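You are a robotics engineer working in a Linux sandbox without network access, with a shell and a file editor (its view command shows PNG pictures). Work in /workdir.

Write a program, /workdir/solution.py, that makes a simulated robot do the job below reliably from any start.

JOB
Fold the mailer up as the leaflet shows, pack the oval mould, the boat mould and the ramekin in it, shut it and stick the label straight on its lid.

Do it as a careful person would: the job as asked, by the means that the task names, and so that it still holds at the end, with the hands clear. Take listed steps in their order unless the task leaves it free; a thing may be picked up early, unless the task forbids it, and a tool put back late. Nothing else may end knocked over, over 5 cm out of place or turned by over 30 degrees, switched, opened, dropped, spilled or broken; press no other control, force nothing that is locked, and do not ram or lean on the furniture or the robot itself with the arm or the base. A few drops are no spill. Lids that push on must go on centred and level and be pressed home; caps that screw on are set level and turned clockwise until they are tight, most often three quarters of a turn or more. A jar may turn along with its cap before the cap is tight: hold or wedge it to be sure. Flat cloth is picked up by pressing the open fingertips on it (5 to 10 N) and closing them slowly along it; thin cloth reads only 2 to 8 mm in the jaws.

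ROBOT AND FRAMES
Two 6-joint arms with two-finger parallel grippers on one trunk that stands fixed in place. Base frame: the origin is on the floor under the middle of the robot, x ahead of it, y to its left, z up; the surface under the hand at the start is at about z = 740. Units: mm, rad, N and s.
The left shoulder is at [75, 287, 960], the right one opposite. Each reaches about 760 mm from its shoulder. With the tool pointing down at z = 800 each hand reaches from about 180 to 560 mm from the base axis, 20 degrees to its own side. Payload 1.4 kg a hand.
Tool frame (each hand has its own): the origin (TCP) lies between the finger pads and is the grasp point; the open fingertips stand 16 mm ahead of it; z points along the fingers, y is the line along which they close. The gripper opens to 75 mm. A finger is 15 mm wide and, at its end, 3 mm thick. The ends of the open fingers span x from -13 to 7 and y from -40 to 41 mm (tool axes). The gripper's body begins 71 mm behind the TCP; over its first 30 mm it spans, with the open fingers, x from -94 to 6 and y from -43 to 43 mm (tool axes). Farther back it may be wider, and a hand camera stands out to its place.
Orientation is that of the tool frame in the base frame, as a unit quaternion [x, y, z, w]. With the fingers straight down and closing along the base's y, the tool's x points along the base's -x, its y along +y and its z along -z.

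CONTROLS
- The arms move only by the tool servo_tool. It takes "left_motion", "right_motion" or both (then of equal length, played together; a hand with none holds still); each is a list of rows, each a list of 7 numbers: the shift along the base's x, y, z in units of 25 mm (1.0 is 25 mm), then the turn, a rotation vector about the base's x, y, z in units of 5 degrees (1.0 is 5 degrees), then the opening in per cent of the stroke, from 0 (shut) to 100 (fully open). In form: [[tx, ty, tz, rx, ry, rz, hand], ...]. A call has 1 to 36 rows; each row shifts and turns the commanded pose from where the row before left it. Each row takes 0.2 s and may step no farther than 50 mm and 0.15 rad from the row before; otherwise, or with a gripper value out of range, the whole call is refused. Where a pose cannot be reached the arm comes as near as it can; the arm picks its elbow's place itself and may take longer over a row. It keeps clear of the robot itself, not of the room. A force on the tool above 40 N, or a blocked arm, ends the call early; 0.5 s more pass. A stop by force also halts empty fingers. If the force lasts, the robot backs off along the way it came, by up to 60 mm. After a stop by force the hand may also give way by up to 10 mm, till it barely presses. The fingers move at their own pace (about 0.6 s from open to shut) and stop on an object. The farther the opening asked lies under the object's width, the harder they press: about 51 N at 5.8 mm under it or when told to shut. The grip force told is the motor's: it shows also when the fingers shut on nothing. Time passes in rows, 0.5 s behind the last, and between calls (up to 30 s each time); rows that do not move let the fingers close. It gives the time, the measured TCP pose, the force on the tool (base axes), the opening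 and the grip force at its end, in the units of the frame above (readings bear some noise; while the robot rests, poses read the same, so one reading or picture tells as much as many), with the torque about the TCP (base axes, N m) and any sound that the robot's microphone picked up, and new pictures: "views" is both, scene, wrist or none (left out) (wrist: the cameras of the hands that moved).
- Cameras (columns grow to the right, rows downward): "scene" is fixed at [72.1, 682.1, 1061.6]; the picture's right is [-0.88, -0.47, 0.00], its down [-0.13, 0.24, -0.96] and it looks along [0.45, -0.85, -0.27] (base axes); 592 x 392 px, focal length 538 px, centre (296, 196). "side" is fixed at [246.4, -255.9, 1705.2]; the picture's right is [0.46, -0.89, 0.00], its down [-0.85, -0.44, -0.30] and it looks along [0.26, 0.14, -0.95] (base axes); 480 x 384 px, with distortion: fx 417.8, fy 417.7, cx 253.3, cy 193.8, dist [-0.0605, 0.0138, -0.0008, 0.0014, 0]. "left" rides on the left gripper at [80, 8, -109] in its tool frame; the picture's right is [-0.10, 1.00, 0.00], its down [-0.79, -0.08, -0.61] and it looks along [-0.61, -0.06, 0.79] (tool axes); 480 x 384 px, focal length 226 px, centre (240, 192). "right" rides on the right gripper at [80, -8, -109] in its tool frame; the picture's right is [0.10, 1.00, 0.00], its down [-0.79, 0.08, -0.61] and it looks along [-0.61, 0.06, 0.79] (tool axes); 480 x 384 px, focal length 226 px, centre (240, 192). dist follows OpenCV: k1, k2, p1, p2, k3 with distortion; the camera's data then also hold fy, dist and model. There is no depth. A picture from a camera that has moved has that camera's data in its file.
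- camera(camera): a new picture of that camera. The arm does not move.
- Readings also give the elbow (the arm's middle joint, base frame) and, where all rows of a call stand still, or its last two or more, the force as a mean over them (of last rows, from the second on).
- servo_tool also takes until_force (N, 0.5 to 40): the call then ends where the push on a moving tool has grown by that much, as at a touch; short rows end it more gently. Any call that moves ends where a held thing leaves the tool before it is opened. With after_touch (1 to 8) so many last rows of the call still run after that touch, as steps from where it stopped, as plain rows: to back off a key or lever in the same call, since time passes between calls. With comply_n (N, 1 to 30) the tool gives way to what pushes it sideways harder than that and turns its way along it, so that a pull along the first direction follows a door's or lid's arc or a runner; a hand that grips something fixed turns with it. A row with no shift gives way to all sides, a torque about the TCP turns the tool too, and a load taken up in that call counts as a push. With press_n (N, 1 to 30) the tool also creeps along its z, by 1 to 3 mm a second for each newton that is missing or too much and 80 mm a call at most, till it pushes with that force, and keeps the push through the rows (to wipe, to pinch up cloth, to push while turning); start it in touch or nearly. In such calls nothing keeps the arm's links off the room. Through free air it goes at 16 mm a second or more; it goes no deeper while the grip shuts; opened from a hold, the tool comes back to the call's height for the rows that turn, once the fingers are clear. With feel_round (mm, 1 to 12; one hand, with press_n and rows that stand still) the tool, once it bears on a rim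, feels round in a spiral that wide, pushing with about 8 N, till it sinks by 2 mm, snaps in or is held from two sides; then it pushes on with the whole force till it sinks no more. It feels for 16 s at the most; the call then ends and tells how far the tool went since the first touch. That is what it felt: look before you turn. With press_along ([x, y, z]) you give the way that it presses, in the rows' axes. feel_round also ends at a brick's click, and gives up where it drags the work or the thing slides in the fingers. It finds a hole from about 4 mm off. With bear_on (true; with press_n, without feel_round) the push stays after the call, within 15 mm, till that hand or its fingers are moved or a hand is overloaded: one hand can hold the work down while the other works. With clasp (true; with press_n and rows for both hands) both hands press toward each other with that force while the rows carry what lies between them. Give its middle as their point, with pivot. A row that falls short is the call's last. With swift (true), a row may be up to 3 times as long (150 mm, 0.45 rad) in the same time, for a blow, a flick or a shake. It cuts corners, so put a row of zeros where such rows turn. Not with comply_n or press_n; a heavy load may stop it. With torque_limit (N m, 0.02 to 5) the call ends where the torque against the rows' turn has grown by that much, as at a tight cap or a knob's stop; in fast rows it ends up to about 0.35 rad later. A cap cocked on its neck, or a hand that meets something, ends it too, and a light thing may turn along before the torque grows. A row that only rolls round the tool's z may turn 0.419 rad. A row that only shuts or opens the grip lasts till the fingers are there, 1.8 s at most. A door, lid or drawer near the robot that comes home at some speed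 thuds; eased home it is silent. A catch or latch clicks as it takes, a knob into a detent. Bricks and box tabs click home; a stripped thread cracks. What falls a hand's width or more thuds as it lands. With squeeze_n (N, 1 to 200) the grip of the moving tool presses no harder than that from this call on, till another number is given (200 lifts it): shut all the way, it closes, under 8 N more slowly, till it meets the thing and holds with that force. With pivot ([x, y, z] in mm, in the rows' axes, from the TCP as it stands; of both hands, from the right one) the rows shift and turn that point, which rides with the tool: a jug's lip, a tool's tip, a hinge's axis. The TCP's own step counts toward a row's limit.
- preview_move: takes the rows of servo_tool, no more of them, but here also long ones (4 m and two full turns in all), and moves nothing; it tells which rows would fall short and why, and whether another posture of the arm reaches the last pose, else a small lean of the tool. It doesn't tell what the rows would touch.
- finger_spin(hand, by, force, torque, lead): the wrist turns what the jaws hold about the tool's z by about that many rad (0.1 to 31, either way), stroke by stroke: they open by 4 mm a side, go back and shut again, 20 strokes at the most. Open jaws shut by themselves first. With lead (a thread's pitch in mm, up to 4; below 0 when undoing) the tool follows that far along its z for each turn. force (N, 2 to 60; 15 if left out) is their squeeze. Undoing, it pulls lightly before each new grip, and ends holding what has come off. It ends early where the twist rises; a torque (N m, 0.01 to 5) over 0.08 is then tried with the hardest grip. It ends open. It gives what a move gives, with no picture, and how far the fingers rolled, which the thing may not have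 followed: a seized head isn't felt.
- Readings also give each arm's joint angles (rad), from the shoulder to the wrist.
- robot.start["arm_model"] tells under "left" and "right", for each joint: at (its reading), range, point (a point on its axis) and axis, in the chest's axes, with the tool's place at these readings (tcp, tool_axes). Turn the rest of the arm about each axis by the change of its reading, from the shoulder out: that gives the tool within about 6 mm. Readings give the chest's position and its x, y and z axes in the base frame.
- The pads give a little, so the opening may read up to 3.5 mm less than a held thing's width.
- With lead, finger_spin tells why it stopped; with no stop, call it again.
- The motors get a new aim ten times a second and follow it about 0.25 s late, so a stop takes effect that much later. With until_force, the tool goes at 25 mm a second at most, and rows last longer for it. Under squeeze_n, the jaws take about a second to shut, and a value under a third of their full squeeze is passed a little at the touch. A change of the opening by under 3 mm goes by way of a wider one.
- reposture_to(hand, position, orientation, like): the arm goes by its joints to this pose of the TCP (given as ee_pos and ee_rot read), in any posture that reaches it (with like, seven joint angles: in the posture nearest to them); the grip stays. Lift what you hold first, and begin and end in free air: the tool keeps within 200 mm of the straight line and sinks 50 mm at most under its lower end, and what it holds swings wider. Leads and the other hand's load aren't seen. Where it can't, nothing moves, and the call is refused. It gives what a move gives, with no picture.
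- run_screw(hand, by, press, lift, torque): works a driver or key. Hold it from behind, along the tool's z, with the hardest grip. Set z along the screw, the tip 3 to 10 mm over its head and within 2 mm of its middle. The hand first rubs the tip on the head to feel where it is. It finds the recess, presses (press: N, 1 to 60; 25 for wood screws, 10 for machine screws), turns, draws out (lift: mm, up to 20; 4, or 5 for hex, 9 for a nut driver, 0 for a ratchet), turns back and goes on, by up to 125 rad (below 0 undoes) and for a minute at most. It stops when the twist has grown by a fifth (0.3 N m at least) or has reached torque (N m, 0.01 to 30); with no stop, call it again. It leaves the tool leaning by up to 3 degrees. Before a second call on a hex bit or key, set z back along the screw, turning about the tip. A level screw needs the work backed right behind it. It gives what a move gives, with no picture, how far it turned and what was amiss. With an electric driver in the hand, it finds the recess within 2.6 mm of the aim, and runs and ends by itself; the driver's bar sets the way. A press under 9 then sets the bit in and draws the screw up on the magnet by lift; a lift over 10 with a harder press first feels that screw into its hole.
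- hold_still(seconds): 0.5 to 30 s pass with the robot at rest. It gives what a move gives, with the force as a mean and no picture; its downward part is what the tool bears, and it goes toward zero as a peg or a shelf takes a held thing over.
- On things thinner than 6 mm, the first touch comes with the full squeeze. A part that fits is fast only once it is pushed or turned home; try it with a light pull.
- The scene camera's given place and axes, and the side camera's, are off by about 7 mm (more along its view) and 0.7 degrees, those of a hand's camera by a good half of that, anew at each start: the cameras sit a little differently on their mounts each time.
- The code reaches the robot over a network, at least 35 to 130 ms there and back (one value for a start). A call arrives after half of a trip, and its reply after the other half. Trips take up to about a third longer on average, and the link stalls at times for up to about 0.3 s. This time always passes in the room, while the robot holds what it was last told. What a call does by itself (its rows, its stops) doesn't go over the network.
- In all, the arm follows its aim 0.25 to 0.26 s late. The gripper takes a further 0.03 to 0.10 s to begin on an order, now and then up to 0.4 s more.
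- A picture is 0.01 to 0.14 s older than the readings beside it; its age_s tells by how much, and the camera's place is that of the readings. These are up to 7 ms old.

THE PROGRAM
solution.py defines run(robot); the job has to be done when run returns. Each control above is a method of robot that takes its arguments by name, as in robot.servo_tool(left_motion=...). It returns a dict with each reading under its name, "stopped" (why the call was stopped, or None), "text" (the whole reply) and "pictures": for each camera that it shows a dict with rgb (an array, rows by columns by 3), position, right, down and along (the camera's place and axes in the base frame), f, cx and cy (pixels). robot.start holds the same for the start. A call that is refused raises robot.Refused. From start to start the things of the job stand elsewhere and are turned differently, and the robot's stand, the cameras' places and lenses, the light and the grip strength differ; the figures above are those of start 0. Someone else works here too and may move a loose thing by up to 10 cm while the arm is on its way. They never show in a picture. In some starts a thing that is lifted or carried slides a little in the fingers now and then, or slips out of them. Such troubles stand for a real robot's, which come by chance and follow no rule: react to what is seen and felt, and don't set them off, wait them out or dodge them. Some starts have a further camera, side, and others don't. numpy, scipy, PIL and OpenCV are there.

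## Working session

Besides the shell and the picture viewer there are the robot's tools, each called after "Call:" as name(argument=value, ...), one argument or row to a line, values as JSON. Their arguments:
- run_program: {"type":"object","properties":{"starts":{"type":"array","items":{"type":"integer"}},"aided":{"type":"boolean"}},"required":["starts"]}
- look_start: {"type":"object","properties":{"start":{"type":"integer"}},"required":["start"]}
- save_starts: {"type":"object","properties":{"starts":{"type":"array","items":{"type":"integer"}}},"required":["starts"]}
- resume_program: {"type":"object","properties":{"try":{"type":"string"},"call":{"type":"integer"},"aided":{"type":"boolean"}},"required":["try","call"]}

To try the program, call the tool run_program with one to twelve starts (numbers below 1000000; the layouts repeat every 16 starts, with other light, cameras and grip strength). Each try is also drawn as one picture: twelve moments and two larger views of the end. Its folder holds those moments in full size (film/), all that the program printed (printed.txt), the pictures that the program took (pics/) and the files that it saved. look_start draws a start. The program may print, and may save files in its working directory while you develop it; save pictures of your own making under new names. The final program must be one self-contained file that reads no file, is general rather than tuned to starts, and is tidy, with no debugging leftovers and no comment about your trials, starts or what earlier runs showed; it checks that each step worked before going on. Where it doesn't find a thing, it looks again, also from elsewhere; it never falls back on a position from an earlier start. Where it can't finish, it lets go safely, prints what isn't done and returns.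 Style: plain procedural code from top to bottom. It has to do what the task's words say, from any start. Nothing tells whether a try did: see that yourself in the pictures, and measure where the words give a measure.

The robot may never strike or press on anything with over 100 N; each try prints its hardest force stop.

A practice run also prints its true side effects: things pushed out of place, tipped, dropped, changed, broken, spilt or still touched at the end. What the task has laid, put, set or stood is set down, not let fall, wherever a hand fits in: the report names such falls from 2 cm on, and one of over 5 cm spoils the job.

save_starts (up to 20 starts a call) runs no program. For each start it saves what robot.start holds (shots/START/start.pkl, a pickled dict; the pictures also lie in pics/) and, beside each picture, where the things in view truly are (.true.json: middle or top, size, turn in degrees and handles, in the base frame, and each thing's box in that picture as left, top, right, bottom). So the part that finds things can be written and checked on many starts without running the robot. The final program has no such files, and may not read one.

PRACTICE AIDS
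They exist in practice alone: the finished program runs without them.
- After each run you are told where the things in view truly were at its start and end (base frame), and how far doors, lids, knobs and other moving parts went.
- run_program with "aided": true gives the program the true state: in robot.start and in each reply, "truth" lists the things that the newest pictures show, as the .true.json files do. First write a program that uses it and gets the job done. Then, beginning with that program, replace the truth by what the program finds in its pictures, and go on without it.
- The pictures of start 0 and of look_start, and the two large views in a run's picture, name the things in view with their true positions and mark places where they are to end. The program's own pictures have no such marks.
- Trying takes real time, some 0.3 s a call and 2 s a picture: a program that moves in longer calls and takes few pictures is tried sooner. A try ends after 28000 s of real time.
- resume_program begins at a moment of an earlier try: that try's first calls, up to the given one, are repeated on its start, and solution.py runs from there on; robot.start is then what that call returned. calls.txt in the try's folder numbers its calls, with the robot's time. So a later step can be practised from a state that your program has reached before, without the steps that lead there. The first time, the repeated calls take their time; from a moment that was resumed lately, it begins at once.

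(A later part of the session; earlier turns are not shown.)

```bash
cd /workdir && ls && wc -l *.py
```

```text
__pycache__
cal.py
calan.py
calan2.py
calan3.py
core.py
dev.py
devlog.py
exp1.py
exp2.py
exp3.py
exp4.py
exp5.py
exp6.py
exp7.py
exp8.py
exp9.py
kin.py
lid.py
mk.sh
mkstub.sh
mont.py
mountfit.py
o.sh
ops.py
outl.py
outl2.py
pics
replay.py
runs
shape.py
shots
solution.py
start0
steps.py
t1.py
t2.py
vis.py
viz.py
  151 cal.py
   26 calan.py
   35 calan2.py
   20 calan3.py
  112 core.py
   22 dev.py
   19 devlog.py
   39 exp1.py
   34 exp2.py
   18 exp3.py
    4 exp4.py
   11 exp5.py
   17 exp6.py
   13 exp7.py
    9 exp8.py
   15 exp9.py
   38 kin.py
   62 lid.py
   17 mont.py
   69 mountfit.py
   79 ops.py
   58 outl.py
   57 outl2.py
   22 replay.py
   21 shape.py
    5 solution.py
  135 steps.py
    5 t1.py
   11 t2.py
  100 vis.py
   97 viz.py
 1321 total
```

```bash
cd /workdir && cat core.py ops.py
```

```text
import numpy as np
from kin import *
HANDS=('left','right')
OTHER={'left':'right','right':'left'}
KP=np.array([80,80,80,10,10,10.])
BAND=np.radians([[-0.55,-1.7,-1.5,-1.0,-0.75,-0.85],[0.55,1.6,0.9,1.1,0.65,0.8]])
PLAY=np.radians([0.11,0.1,0.05,0.05,0.07,0.03])
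FLEX=np.radians([0,0.13,0.1,0.6,0.7,0.2])
LAG=np.array([0,0,0,0.8,0.8,0.8])
TIP=np.array([1,0,16.])
TABLE=740.
S={}
def mark(name): pass
def sag(h,q):
    T,P,A=fk(h,q)
    c=np.array([(P[1]+P[2])/2,(P[2]+P[3])/2,(P[3]+P[4])/2,P[5],T[:3,3]+T[:3,:3]@[-35,0,-90]]); m=np.array([1.2,0.9,0.45,0.35,0.7])*9.81e-3
    tau=[0]+[A[j]@np.cross(m[j-1:]@(c[j-1:]-P[j]),[0,0,-1]) for j in range(1,6)]
    return FLEX*(tau-np.array([0,7,6,0.3,0,0]))
def begin(r):
    for h in HANDS:
        q=six(r,h)
        S[h]=dict(q=q,qc=q.copy(),Tc=readpose(r,h),band=BAND.copy(),way=np.zeros(6),off=np.zeros(6),grip=r[h+'_width'],F=np.zeros(3))
        S[h]['aim']=true_pose(h)
    S['r']=r
def joints(h):
    s=S[h]; return s['q']+s['off']+sag(h,s['q'])
def true_pose(h): return fk(h,joints(h))[0]
def at(T,p): return np.asarray(p,float)@T[:3,:3].T+T[:3,3]
def tip(h,pt=TIP): return at(true_pose(h),pt)
def tool(az,tilt,roll,p,pt=TIP):
    R=rotv([0,0,np.radians(az)])@rotv([0,np.radians(180-tilt),0])@rotv([0,0,np.radians(roll)])
    return pose(R,np.array(p,float)-R@pt)
def shifted(T,d): return pose(T[:3,:3],T[:3,3]+d)
def line(T0,T1,step=25,rstep=0.1,pt=TIP):
    a,b=at(T0,pt),at(T1,pt); rv=logr(T1[:3,:3]@T0[:3,:3].T)
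    n=int(max(1,np.ceil(np.linalg.norm(b-a)/step),np.ceil(np.linalg.norm(rv)/rstep)))
    out=[]
    for t in np.arange(1,n+1)/n:
        R=rotv(rv*t)@T0[:3,:3]; out.append(pose(R,a+(b-a)*t-R@pt))
    return out
def commands(h,track):
    s=S[h]; q=(s['qd'] if np.any(s['F'][:3]) and 'qd' in s else s['q']).copy(); way=s['way'].copy(); seed=joints(h); out=[]; driven=np.zeros(6,bool); first=q
    for T,g,F in track:
        seed,err=ik(h,T,seed)
        if err>3: print('unreachable',h,T[:3,3].round(),round(err,1),seed.round(2))
        qd=seed-s['off']; qd=qd-sag(h,qd); d=qd-q; go=np.abs(d)>np.radians([0.06,0.06,0.08,0.12,0.15,0.3])
        way=np.where(go,np.sign(d),way); q=np.where(go,qd,q); driven|=go
        load=np.zeros(6)
        if np.any(F[:3]):
            Tt,P,A=fk(h,seed); load=np.cross(A,at(Tt,F[3:] if len(F)>3 else TIP)-P)@F[:3]/1000/KP
        lead=np.where(way>0,s['band'][1],np.where(way<0,s['band'][0],0))
        out.append((q+lead+load,g,way,q))
    qs=np.array([first]+[o[3] for o in out]); haste=np.r_[LAG*(qs[2:]-qs[:-2])/2,np.zeros((1,6))]
    over=np.max([np.maximum(o[0]-HI,LO-o[0]) for o in out],0)
    if over.max()>0.02: print('CLIP',h,np.degrees(np.maximum(over,0)).round())
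    return [(np.clip(o[0]+d,LO,HI),*o[1:]) for o,d in zip(out,haste)],driven
def take(r):
    S['r']=r; S.setdefault('heard',[]).extend(w for w in('click','thud') if w in r['text'])
    for h in HANDS: S[h]['q']=six(r,h)-PLAY*S[h]['way']
def rows_for(plan,n):
    """rows of servo_tool that lead through the planned joint commands, and the plan's index for each row"""
    last={h:S[h]['Tc'] for h in plan}; rows={h:[] for h in plan}; index=[]
    for k in range(n):
        Ts={h:fk(h,plan[h][k][0])[0] for h in plan}
        ds={h:np.r_[Ts[h][:3,3]-last[h][:3,3],logr(Ts[h][:3,:3]@last[h][:3,:3].T)] for h in plan}
        m=int(max(max(np.linalg.norm(d[:3])/49,np.linalg.norm(d[3:])/0.148) for d in ds.values()))+1
        for h,d in ds.items():
            rows[h]+=[[*map(float,d[:3]/m/25),*map(float,np.degrees(d[3:])/m/5),float(np.clip(plan[h][k][1]/0.75,0,100))]]*m
        last=Ts; index+=[k]*m
    return rows,index,last
def play(robot,tracks,views='none',learn=True,again=3,**opts):
    n=max(len(t) for t in tracks.values()); tracks={h:t+t[-1:]*(n-len(t)) for h,t in tracks.items()}; plan={}; driven={}
    for h,t in tracks.items(): plan[h],driven[h]=commands(h,t)
    rows,index,last=rows_for(plan,n)
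    for a in range(0,len(index),36):
        r=robot.servo_tool(views=views if a+36>=len(index) else 'none',**{h+'_motion':rows[h][a:a+36] for h in plan},**opts)
        for h in plan: S[h]['way']=plan[h][-1][2]; S[h]['grip']=tracks[h][-1][1]
        take(r)
        if r['stopped']:
            print('STOP',r['stopped'][:70])
            idle={h:[(S[h]['aim'],S[h]['grip'],S[h]['F'])] for h in HANDS if h not in plan}
            for h in HANDS: S[h].update(qc=six(r,h),Tc=readpose(r,h),way=np.zeros(6),aim=true_pose(h),F=np.zeros(3))
            if 'left the tool' not in r['stopped'] or not again: return r
            k=index[min(a+int(r['stopped'].split('row ')[1].split()[0]),len(index)-1)]
            return play(robot,{**idle,**{h:t[k:]+t[-1:] for h,t in tracks.items()}},views,False,again-1,**opts)
        for k in r:
            if 'reach' in k or 'clear' in k: print('NOTE',k,r[k])
    for h in plan:
        s=S[h]; s.update(qc=plan[h][-1][0],qd=plan[h][-1][3],Tc=last[h],aim=tracks[h][-1][0],F=tracks[h][-1][2])
        if learn and not np.any(s['F'][:3]):
            short=np.clip(plan[h][-1][3]-s['q'],-0.01,0.01)
            for j in np.flatnonzero(driven[h]): s['band'][int(s['way'][j]>0),j]+=0.6*short[j]
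    return r
def track(h,poses,grip=None,F=(0,0,0),step=25,rstep=0.1,still=1,start=None):
    g=S[h]['grip'] if grip is None else grip; T0=S[h]['aim'] if start is None else start; out=[]
    for T in poses: out+=line(T0,T,step,rstep); T0=T
    return [(T,g,np.array(F,float)) for T in out+[T0]*still]
def miss(h): return tip(h)-at(S[h]['aim'],TIP)
def settle(robot,hands,tol=1.2):
    for i in range(4):
        off=[h for h in hands if np.linalg.norm(miss(h))>tol]
        if not off: break
        play(robot,{h:track(h,[],still=1) for h in off})
def go(robot,h,*poses,views='none',tol=None,learn=True,opts={},**kw):
    r=play(robot,{h:track(h,poses,**kw)},views,learn,**opts)
    if tol is not None: settle(robot,[h],tol)
    return S['r']
def lean(h,back,out,spin,p,pt=TIP):
    """tool pose with its point pt at p; the wrist leans toward the robot and to the hand's own side, and spin turns the camera from the robot to that side"""
    s=SIDE[h]; k=np.sin(np.radians(spin))**2; turn=lambda *v:rotv(np.radians(v))
    R=turn(0,-back*k,0)@turn(-out*s,0,0)@turn(0,-back*(1-k),0)@turn(0,0,-spin*s)@np.diag([-1.,1,-1])
    return pose(R,np.array(p,float)-R@pt)
from cal import *
from dev import P,mark
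import dev
def bt(az,tilt,roll,p,pt=TIP): return S['box']@tool(az,tilt,roll,p,pt)
def bv(F): return S['box'][:3,:3]@np.array(F,float)
def where(h,pt=TIP): return at(inv(S['box']),tip(h,pt)).round(1)
def finger(side,w=75): return np.array([1,side*w/2,16.])
def hold(robot,h,az,tilt,roll,p,F=12,grip=0):
    go(robot,h,bt(az,tilt,roll,[p[0],p[1],90]),bt(az,tilt,roll,[p[0],p[1],15]),grip=grip,step=35,tol=2)
    go(robot,h,bt(az,tilt,roll,[p[0],p[1],4]),step=5,learn=False)
    go(robot,h,F=(0,0,-F),still=3)
def seq(h,items,g=None,step=8,pt=TIP):
    out=[];T0=S[h]['aim']; g=S[h]['grip'] if g is None else g
    for T,F in items:
        out+=[(t,g,np.r_[bv(F),pt]) for t in line(T0,T,step,0.1,pt)]; T0=T
    return out+[out[-1]]
def A(*names):
    t={dev.short(a['name']):a['now'] for a in dev.R[0].known.values() if 'now' in a}
    new={dev.short(a['name']) for a in dev.R[0].last.get('truth') or []}
    return ' '.join(f"{n}{'=' if n in new else '~'}{t.get(n,'?')}" for n in names)
def bl(h,att,p,pt=TIP): return S['box']@lean(h,*att,[p[0],p[1]*SIDE[h],p[2]],pt)
def press(robot,h,att,p,F=18,grip=0,z=3):
    go(robot,h,bl(h,att,[*p,z+40]),bl(h,att,[*p,z+10]),grip=grip,step=35,tol=2.5)
    play(robot,{h:track(h,[bl(h,att,[*p,z])],step=5,still=0)+track(h,[],F=(0,0,-F),still=3,start=bl(h,att,[*p,z]))})
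def polar(c,r,a): return c[0]+r*np.cos(np.radians(a)),c[1]+r*np.sin(np.radians(a))
def key(att,p,w=0,F=(0,0,0)): return np.r_[att,p,w,F].astype(float)
def kpose(h,k,side=0):
    s=SIDE[h]; pt=np.array([1,side*s*k[6]/2,16.])
    return S['box']@lean(h,*k[:3],k[3:6]*[1,s,1],pt),k[6],np.r_[bv(k[7:]*[1,s,1]),pt]
def path(h,keys,side=0,step=8,fast=30,still=1):
    T,w,F=kpose(h,keys[0],side); F0=F if np.any(S[h]['F'][:3]) else np.zeros(3)
    out=[(t,w,F0) for t in line(S[h]['aim'],T,fast,0.13)[:-1]]+[(T,w,F)]
    for a,b in zip(keys,keys[1:]):
        n=int(max(1,np.ceil(np.linalg.norm((b-a)[3:6])/step),np.ceil(np.abs(b-a)[:3].max()/6),np.ceil(abs(b-a)[6]/12),np.ceil(np.abs(b-a)[7:].max()/6)))
        out+=[kpose(h,a+(b-a)*t,side) for t in np.arange(1,n+1)/n]
    return out+out[-1:]*still
def run_keys(robot,h,*keys,views='none',tol=None,**kw):
    play(robot,{h:path(h,keys,**kw)},views)
    if tol: settle(robot,[h],tol)
def cs(a): return np.cos(np.radians(a)),np.sin(np.radians(a))
def press(robot,h,att,p,F=18,w=0,z=3):
    run_keys(robot,h,key(att,[*p,z+45],w),key(att,[*p,z+10],w),step=20,tol=2.5)
    run_keys(robot,h,key(att,[*p,z+10],w),key(att,[*p,z],w),key(att,[*p,z],w,(0,0,-F)),step=5,still=2)
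def at_box(h,side=0): return where(h,np.array([1,side*SIDE[h]*S['r'][h+'_width']/2,16.]))*[1,SIDE[h],1]
L,R='left','right'
def true_box():
    a=[a for a in dev.R[0].known.values() if a['name']=='mailer'][0]
    return planar(a['centre'][0],a['centre'][1],a['yaw']+90)
def angles():
    m={'front wall':'front','back wall':'back','lid':'lid','tuck flap':'flap'}
    for s,t in(('left','L'),('right','R')):
        m.update({f'{s} outer wall':'outer'+t,f'{s} wall top':'top'+t,f'{s} inner wall':'inner'+t,f'{s} front ear':'fear'+t,f'{s} back ear':'bear'+t,f'{s} lid wing':'wing'+t})
    return {m[a['name'][7:]]:a['now'] for a in dev.R[0].known.values() if 'now' in a and a['name'][7:] in m}
def sync():
    if 'G' not in S: S['G']=S['box']@inv(true_box())
    S['box']=S['G']@true_box(); S['ang']={'lid':4,**S.get('ang',{}),**angles()}
def both(robot,views='none',**ks): return play(robot,ks,views)
def yielding(h,p,n):
    T,P_,A_=fk(h,joints(h)); return ((np.cross(A_,p-P_)@n)**2/KP).sum()/1000
def push(robot,h,keys,N,side=0,most=14,slack=4,grow=0,log=None,step=6):
    """follow keys whose last three entries give the way of the load, and adapt the push to how far the tip lags"""
    for a,b in zip(keys,keys[1:]):
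        N+=grow
        for _ in range(3):
            k=lambda k:np.r_[k[:7],k[7:]*N]
            play(robot,{h:path(h,[k(a),k(b)],side,step)[1:]}); a=b
            T,_,F=kpose(h,b,side); p=tip(h,F[3:]); lag=(at(T,F[3:])-p)@F[:3]
            if log: P(log,b[3:6],at_box(h,side),'N',round(N,1),'lag',round(lag,1))
            N=np.clip(N+0.9*lag/yielding(h,p,F[:3]),0.1,most)
            if lag<slack or N==most: break
    return N
def spot(name,x,y,off,**ang):
    """a point beside a panel, given as on the flat blank, and the panel's inward normal"""
    T=frames(ang)[IDX[name]]; return at(T,[x,y,THICK/2+off]),T[:3,2]
def ramp(t,ts,vs): return np.interp(t,ts,vs)
def trace(robot,h,tr,n=2,names=(),side=0):
    for i in range(0,len(tr),n):
        play(robot,{h:tr[i:i+n]}); T,_,F=tr[i:i+n][-1]
        P(' tr',(at(inv(S['box'])@T,F[3:] if len(F)>3 else TIP)*[1,SIDE[h],1]),at_box(h,side),A(*names))
```

```bash
cd /workdir && cat steps.py lid.py
```

```text
from ops import *
def under(c,r,t,lean,d=16):
    """tip of a pad that leans by lean and carries the edge of a panel of length r, hinged at c and raised by t"""
    if t<90-lean: return np.array([c-r*cs(t)[0],1.5+r*cs(t)[1]])+d*np.array([cs(lean)[1],-cs(lean)[0]])
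    return np.array([c-(r-d)*cs(t)[0],1.5+(r-d)*cs(t)[1]])
def prefold(robot):
    a=(18,20,90)
    both(robot,left=path(L,[key(a,[-125,28,80],75)],-1),right=path(R,[key((5,35,90),[85,30,70])]))
    press(robot,R,(5,35,90),[85,30],18)
    run_keys(robot,L,key(a,[-125,28,30],75),key(a,[-122,28,-15],75),side=-1,step=15,tol=2); P('low',at_box(L,-1))
    def arc(t,N=1.2):
        x,z=under(51.5,160,t,18,np.interp(t,[20,60],[16,24])); c,s=cs(t); return key(a,[x,28,z],max(30,75-t),(N*c,0,N*s*0.3))
    run_keys(robot,L,key(a,[-122,28,-15],75),*[arc(t) for t in np.linspace(0,30,7)],side=-1,step=6); P('arc',at_box(L,-1))
    def held(t,w):
        c,s=cs(t); return key(a,[51.5-103*c-33*cs(72)[0]-1.5,28,1.5+103*s+33*cs(72)[1]],w)
    run_keys(robot,L,*[arc(t) for t in np.linspace(30,62,7)],held(66,25),side=-1,step=10); P('arc',at_box(L,-1))
    run_keys(robot,L,held(66,25),held(66,10),held(66,0),side=-1,still=3); P('pinch',at_box(L,-1),S['r']['left_width'])
    run_keys(robot,R,key((5,35,90),[85,30,15]),key((5,40,90),[100,90,70]),key((5,40,90),[60,150,130]),step=20); P('free')
    run_keys(robot,L,*[held(t,0)-np.r_[0,0,0,(66-t)/66*25,0,0,0,0,0,0] for t in np.linspace(66,0,8)],side=-1,step=12); P('down',at_box(L,-1))
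def fold_front(robot):
    press(robot,R,(8,35,0),[22,50],25); P('hold',at_box(R)); sync()
    def arc(t):
        x,z=under(-51.5,57,t,18,11); c,s=cs(t)
        return key((18,20,90),[x-1.5*s,28,z-1.5*c],np.interp(t,[72,80,120,150],[15,25,25,15]),(s,0,c))
    push(robot,L,[arc(t) for t in (72,72,95,118,132)],3,side=-1,most=4.5); P('front',at_box(L,-1))
    push(robot,L,[arc(t) for t in (132,144,152,158,163,168)],5,side=-1,most=24,grow=2.5,slack=2,log='more')
    free=lambda t:np.r_[arc(t)[:7],0,0,0]
    run_keys(robot,L,*[free(t) for t in (150,130,110,90,70)],key((18,20,90),[-80,28,80],25),mv(HOLD,z=85),side=-1,step=15); P('off')
def lidkey(t):
    c,s=cs(t); dn=7*s+28*max(c,0); r=np.interp(t,[30,145],[176,170])
    return key((np.interp(t,[30,90],[20,0]),np.interp(t,[30,90],[42,45]),np.interp(t,[100,145],[0,30])),[51.5+r*c+dn*s,55,1.5+r*s-dn*c])
def backkey(b,r,N=0):
    c,s=cs(b); d=ramp(r,[50,170],[3,6])
    return key((0,ramp(r,[45,170],[15,45]),ramp(r,[45,170],[45,23])),[51.5+r*c+d*s,ramp(r,[45,170],[35,55]),1.5+r*s-d*c],0,(-N*s*0.5,0,N*c))
HOLD=key((0,40,0),[-20,136,3])
def fold_back(robot):
    press(robot,L,HOLD[:3],HOLD[3:5],25); sync()
    k=lidkey(25); out=np.r_[0,0,0,0,32,12,0,0,0,0]
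    run_keys(robot,R,key((8,35,0),[22,50,20]),key((8,35,0),[30,90,70]),key((20,42,0),[170,150,130]),k+out*2,k+out,step=25); P('by',at_box(R))
    run_keys(robot,R,k+out,k,*[lidkey(t) for t in np.linspace(40,135,10)],step=20); P('lid',at_box(R))
    run_keys(robot,R,lidkey(135),backkey(135,130,1),backkey(135,80,2),backkey(135,45,3.5),step=15); P('slid',at_box(R))
    push(robot,R,[backkey(t,45,1) for t in (135,144,152,158,163,167)],5,most=24,grow=2.5,slack=2,log='more')
    run_keys(robot,R,backkey(160,45),backkey(135,45),backkey(135,80),backkey(135,130),*[lidkey(t) for t in np.linspace(135,80,6)],step=20); P('back')
    run_keys(robot,R,lidkey(80),lidkey(80)+out*2,key((0,45,0),[100,175,120]),step=25); P('off')
def mv(k,x=0,y=0,z=0,w=0): return k+np.r_[0,0,0,x,y,z,w,0,0,0]
GRIP=key((0,35,90),[-51.5,48,30])
def grip_front(robot,h):
    run_keys(robot,h,mv(GRIP,-7,30,55,50),mv(GRIP,-7,0,0,50),step=15,tol=2)
    run_keys(robot,h,mv(GRIP,-7,0,0,50),mv(GRIP,0,0,0,12),GRIP,still=3); P('grip',at_box(h),S['r'][h+'_width'])
def ungrip(robot,h):
    run_keys(robot,h,GRIP,mv(GRIP,-3,0,0,30),mv(GRIP,-3,35,50,30),step=20)
def earkey(sg,e):
    if sg>0:
        p,n=spot('bearL',51.5+ramp(e,[-60,-30,45,90],[24,16,16,22]),84.8+ramp(e,[-60,-30],[33,34]),-ramp(e,[-60,0,60],[14,10,6]),back=ramp(e,[-60,0,90,120,155],[86,88,88,86,84]),bearL=e)
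        att=(ramp(e,[25,55,80,115,150],[0,20,42,48,53]),ramp(e,[45,122,150],[45,18,10]),0)
    else:
        p,n=spot('fearL',-51.5-24,84.8+36,-ramp(e,[-60,0,60],[14,9,6]),front=90,fearL=e)
        att=(ramp(e,[0,90,135],[20,12,6]),ramp(e,[0,60],[20,30]),90)
    return key(att,p,0,n*ramp(e,[-30,0,90,140],[0,0.8,1,2.6 if sg>0 else 1.6]))
def free(k): return np.r_[k[:7],0,0,0]
def fold_ear(robot,h,sg):
    k=earkey(sg,-62); end=165 if sg>0 else 155
    run_keys(robot,h,*([key((0,45,0),[60,165,90]),mv(k,10,55,50),mv(k,10)] if sg>0 else [key((15,35,60),[-30,165,100]),mv(k,z=55)]),k,step=20,tol=2.5); P('at',at_box(h))
    for a,b in((-58,90),(90,end)):
        run_keys(robot,h,*[earkey(sg,e) for e in np.linspace(a,b,9 if b==90 else 6)],step=12); P('ear',b,earkey(sg,b)[3:6],at_box(h))
    run_keys(robot,h,free(earkey(sg,end)),free(earkey(sg,115)),free(earkey(sg,85)),mv(free(earkey(sg,72)),0,15,45),step=15); P('off',W())
LID=key((2,40,90),[55,45,135])
def grip_lid(robot,h):
    run_keys(robot,h,key((5,40,60),[30,190,170],75),mv(LID,5,95,75,75),mv(LID,5,w=75),step=20,tol=3)
    run_keys(robot,h,mv(LID,5,w=75),mv(LID,w=15),LID,LID,LID+np.r_[np.zeros(9),-5],still=2); P('lid',at_box(h),S['r'][h+'_width'],W())
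def ungrip_lid(robot,h):
    run_keys(robot,h,LID,mv(LID,w=30),mv(LID,0,95,75,30),key((5,40,60),[20,190,150],30),step=25)
def nudge_back(robot,h):
    k=key((0,45,0),[62,55,150])
    run_keys(robot,h,key((15,45,0),[20,165,110]),mv(k,60,100,0),mv(k,60),step=25)
    run_keys(robot,h,mv(k,60),k,step=12,still=2); P('nudge',at_box(h),W())
    run_keys(robot,h,mv(k,20),mv(k,20,105),step=25)
def anchor(h): S[h]['held']=true_pose(h)
def carry(robot,h,B):
    go(robot,h,B@inv(S['box'])@S[h]['aim'],step=10,rstep=0.04,learn=False); S['box']=B
def rolled(h,a,F=0):
    c=np.array([0,88.2*SIDE[h],0]); Rm=rotv([-np.radians(a)*SIDE[h],0,0]); B=S['box']
    return track(h,[B@pose(Rm,c-Rm@c)@inv(B)@S[h]['held']],step=5,rstep=0.03,still=0)+[(S[h]['held'],S[h]['grip'],np.array([0,0,-F]))]*(F>0)
def sidekey(a):
    c,s=cs(a); r=104; d=np.interp(a,[15,60],[14,6])
    return key((np.interp(a,[20,70],[15,40]),np.interp(a,[45,90],[40,20]),0),[-8,88.2+r*c+d*s,1.5+r*s-d*c],0,(0,-s*0.8,c*0.8))
def overkey(b):
    c,s=cs(b); r=np.interp(b,[0,90],[46,48]); d=np.interp(b,[0,70],[6,1.5]); y=87-r*s+d*c
    return key((40,np.interp(b,[0,75],[20,0]),0),[-8,y,59.6+r*c+d*s],np.interp(b,[30,75],[0,57]),(0,-c*1.8,-s*1.8))
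def tuckkey(b):
    c,s=cs(b); r=42; y=81.4-r*c-1.5*s
    return key((40,0,0),[np.interp(b,[0,60],[-8,0]),y,59.6-r*s+1.5*c],np.interp(b,[0,60,90],[96,92,90.7])-y,(0,0,-2*c))
def roll_side(robot,h):
    o=OTHER[h]; a=(20,40,0)
    both(robot,**{h:path(h,[key(a,[0,215,130]),key(a,[0,232,85])]),o:rolled(o,17)}); P('rolled',W())
    run_keys(robot,h,key(a,[0,232,85]),key(a,[0,220,58]),key(a,[0,188,56]),sidekey(42),step=12); P('under',at_box(h))
    both(robot,**{h:path(h,[sidekey(t) for t in(42,51,60)]),o:rolled(o,0)}); P('60',at_box(h),W())
    run_keys(robot,h,*[sidekey(t) for t in np.linspace(60,90,5)]); P('side',at_box(h),W())
    run_keys(robot,h,*[overkey(t) for t in np.linspace(0,90,10)],side=-1); P('over',overkey(90)[3:6],at_box(h,-1))
    mark('over'+h); S['heard']=[]
    for t0,t1 in((0,60),(60,90)): run_keys(robot,h,*[tuckkey(t) for t in np.linspace(t0,t1,4)],side=-1,step=5); P('tuck',t1,at_box(h,-1),S['r'][h+'_width'],S['heard'])
    for w in(10.3,9.9,9.5,9.1):
        if 'click' not in S['heard']: run_keys(robot,h,key((40,0,0),[0,84.8,21],w,(0,0,-2)),still=1); P('pinch',w,S['r'][h+'_width'],S['r'][h+'_grip_force'],S['heard'],A(h[0].upper()+'top'))
    k=key((40,0,0),[0,84.8,17.6],25)
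    run_keys(robot,h,k,k,mv(k,z=65),step=20); P('off',S['heard'])
    if 'click' not in S['heard']: seat(robot,h)
    run_keys(robot,h,key((30,20,0),[-20,135,110],10),step=20)
def seat(robot,h):
    a=(25,45,0)
    run_keys(robot,h,key((35,10,0),[0,75,90]),key(a,[3,63,75]),key(a,[3,63,54]),key(a,[3,63,54],0,(0,0,-10)),step=10,still=2); P('seat',at_box(h),S['heard'])
    run_keys(robot,h,key(a,[3,63,54]),key(a,[0,70,90]),step=20); P('off',S['heard'])
def sound(): return [l for l in S['r']['text'].split('\n') if not l.startswith(('left_','right_','chest','time_s','left joints','right joints','stops'))]
def swap(robot,h):
    o=OTHER[h]; run_keys(robot,h,mv(GRIP,-7,70,75,50),step=25)
    ungrip(robot,o); run_keys(robot,o,key((15,35,60),[-70,150,100])); sync(); grip_front(robot,h)
def W(): return A('front','back','lid')
def run(robot):
    robot.camera(camera='side')
    fold_front(robot); mark('front'); fold_back(robot); mark('back'); ears(robot)
def ears(robot):
    robot.camera(camera='side'); sync()
    run_keys(robot,R,key((0,45,0),[100,175,120]),key((0,35,60),[-30,150,130]),step=25)
    grip_front(robot,R); run_keys(robot,L,mv(HOLD,z=15),mv(HOLD,-20,20,80)); sync(); carry(robot,R,planar(392,-10,0)); sync()
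    grip_lid(robot,L); ungrip(robot,R); sync(); fold_ear(robot,R,1); mark('bearR')
    ungrip_lid(robot,L); sync(); grip_lid(robot,R); sync(); fold_ear(robot,L,1); mark('bearL'); sides(robot)
def sides(robot):
    robot.camera(camera='side'); sync()
    run_keys(robot,L,key((15,35,60),[-70,150,100]),step=25); grip_front(robot,L); ungrip_lid(robot,R); sync(); fold_ear(robot,R,-1); mark('ears')
    sync(); anchor(L); roll_side(robot,R); mark('sideR')
    swap(robot,R); sync(); fold_ear(robot,L,-1); sync(); anchor(R); roll_side(robot,L); mark('sideL')
def t(robot):
    robot.camera(camera='side'); sync()
    anchor(L); roll_side(robot,R); mark('sideR')
    swap(robot,R); sync(); fold_ear(robot,L,-1); sync(); anchor(R); roll_side(robot,L); mark('sideL')
    ungrip(robot,R); robot.camera(camera='side'); robot.camera(camera='scene')
from steps import *
def lidpt(lam,r,d,y):
    """a point r along the lid from its crease and d in front of it, the lid being tipped forward by lam"""
    c,s=cs(lam); return np.array([53-r*s-d*c,y,59.1+r*c-d*s])
def wingkey(w):
    c,s=cs(w); r=ramp(w,[60,135],[38,32]); d=r*s-ramp(w,[0,45,90,135],[8,6,3,1.5])*c; y=77+r*c+ramp(w,[0,90,150],[0,6,2])*s
    gap=ramp(w,[50,85,150,175],[0,d+8,d+4,0]) if w<85 else d+ramp(w,[85,150,175],[8,4,-4])
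    return key((0,55,90),lidpt(0,53,d,y),max(gap,0),np.array([-c,-s,0])*ramp(w,[-20,0,60,130,170],[0,2.5,3,3,0]))
def fold_wing(robot,h):
    k=wingkey(-28)
    run_keys(robot,h,key((5,45,80),[30,190,150]),mv(k,0,45,25),k,side=-1,step=20,tol=3); P('at',at_box(h,-1))
    for a,b in((-28,45),(45,90),(90,135),(135,175)):
        run_keys(robot,h,*[wingkey(w) for w in np.linspace(a,b,int(b-a)//15+1)],side=-1,step=10); P('wing',b,wingkey(b)[3:7],at_box(h,-1),S['r'][h+'_width'])
    run_keys(robot,h,wingkey(175),side=-1,still=3); P('flat',S['r'][h+'_width'])
def leave_wing(robot,h):
    run_keys(robot,h,*[free(wingkey(w)) for w in(175,150,120,95)],mv(free(wingkey(85)),0,50,25),side=-1,step=15); P('off',W())
HINGE=key((0,62,90),lidpt(0,45,2,62))
def hold_wing(robot,o):
    run_keys(robot,o,mv(HINGE,-3,-14,8,16),mv(HINGE,w=14),HINGE,HINGE+np.r_[np.zeros(9),-4],still=3); P('hinge',at_box(o),S['r'][o+'_width'])
def flapkey(f):
    c,s=cs(f); d=40*s-ramp(f,[0,45,90],[6,4,0])*c+ramp(f,[90,125],[0,1]); r=100.9+40*c+2*s
    gap=ramp(f,[40,80],[0,d+14]) if f<80 else d+ramp(f,[80,105,125],[14,8,1.5])
    return key((ramp(f,[40,90],[8,0]),36,90),lidpt(3,r,d,22),gap,(-c,0,-s))
def jaws(front,rear,F=(0,0,0)):
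    """key that puts the two fingertips at these points"""
    d=rear-front; return key((np.degrees(np.arctan2(d[2],d[0])),36,90),front,np.linalg.norm(d),F)
def roofkey(lam):
    c,s=cs(lam); n=ramp(lam,[0,20],[0,2])
    return jaws(lidpt(lam,80,33,22),lidpt(lam,ramp(lam,[35,68],[80,63]),-1.5,22),(5*s-n*c,0,-5*c-n*s))
def fold_flap(robot,h):
    o=OTHER[h]; k=free(flapkey(-22))
    run_keys(robot,h,mv(k,-15,110,0),mv(k,0,90,0),k,side=-1,step=25,tol=3); P('at',at_box(h,-1),W())
    run_keys(robot,h,k,free(flapkey(0)),side=-1)
    def angle():
        p=at_box(h,-1)-lidpt(3,100.9,0,0); return np.degrees(np.arctan2(-p[0],p[2]))
    N=4; last=0; a=0
    for i in range(14):
        goal=min(a+25,125); k=lambda f:np.r_[flapkey(f)[:7],flapkey(f-10)[7:]*N]
        run_keys(robot,h,k(min(last,goal)),k(goal),side=-1); last=goal; was=a; a=angle(); P('flap',round(goal),round(a),N,at_box(h,-1),at_box(o),S['r'][h+'_width'])
        if goal==125 and a>115: break
        N=min(9,N+(goal-a>12)*0.8-(goal-a<0)*0.5)
    run_keys(robot,o,HINGE,mv(HINGE,-10,0,0,25),mv(HINGE,-18,25,5,45),mv(HINGE,-18,85,30,45),step=15); P('let go',W())
def shut(robot,h):
    for a,b in((0,20),(20,35),(35,55),(55,68)):
        run_keys(robot,h,*[roofkey(t) for t in np.linspace(a,b,4)],side=-1); P('close',b,roofkey(b)[:7],at_box(h,-1),at_box(h,1))
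    def wide(lam,N):
        c,s=cs(lam); return key((10,36,90),lidpt(lam,63,-1.5,22),68,(-N*c,0,-N*s))
    k=roofkey(68); k[3:6]=wide(68,0)[3:6]; k[7:]=wide(68,3)[7:]
    run_keys(robot,h,k,wide(68,3),side=1); P('wide',at_box(h,1)); S['heard']=[]
    run_keys(robot,h,wide(68,3),wide(78,5),wide(90,8),wide(92,10),side=1,still=3); P('shut',at_box(h,1),S['heard'])
    run_keys(robot,h,free(wide(90,0)),mv(free(wide(90,0)),0,0,30),mv(free(wide(90,0)),0,90,80),side=1,step=15,still=5); P('done',W())
def t2(robot):
    robot.camera(camera='side'); leave_wing(robot,R); sync()
    fold_flap(robot,R); mark('flap'); shut(robot,R); robot.camera(camera='side'); robot.camera(camera='scene'); P(W())
def lid(robot):
    robot.camera(camera='side'); sync(); carry(robot,R,planar(412,0,0)); ungrip(robot,R); sync(); grip_lid(robot,R); sync()
    fold_wing(robot,L); hold_wing(robot,L); ungrip_lid(robot,R); sync(); fold_wing(robot,R); mark('wings'); leave_wing(robot,R); sync()
    fold_flap(robot,R); mark('flap'); shut(robot,R); robot.camera(camera='side'); robot.camera(camera='scene'); P(W())
def t(robot):
    robot.camera(camera='side'); sync()
    anchor(L); roll_side(robot,R); mark('sideR')
    swap(robot,R); sync(); fold_ear(robot,L,-1); sync(); anchor(R); roll_side(robot,L); mark('sideL'); lid(robot)
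```

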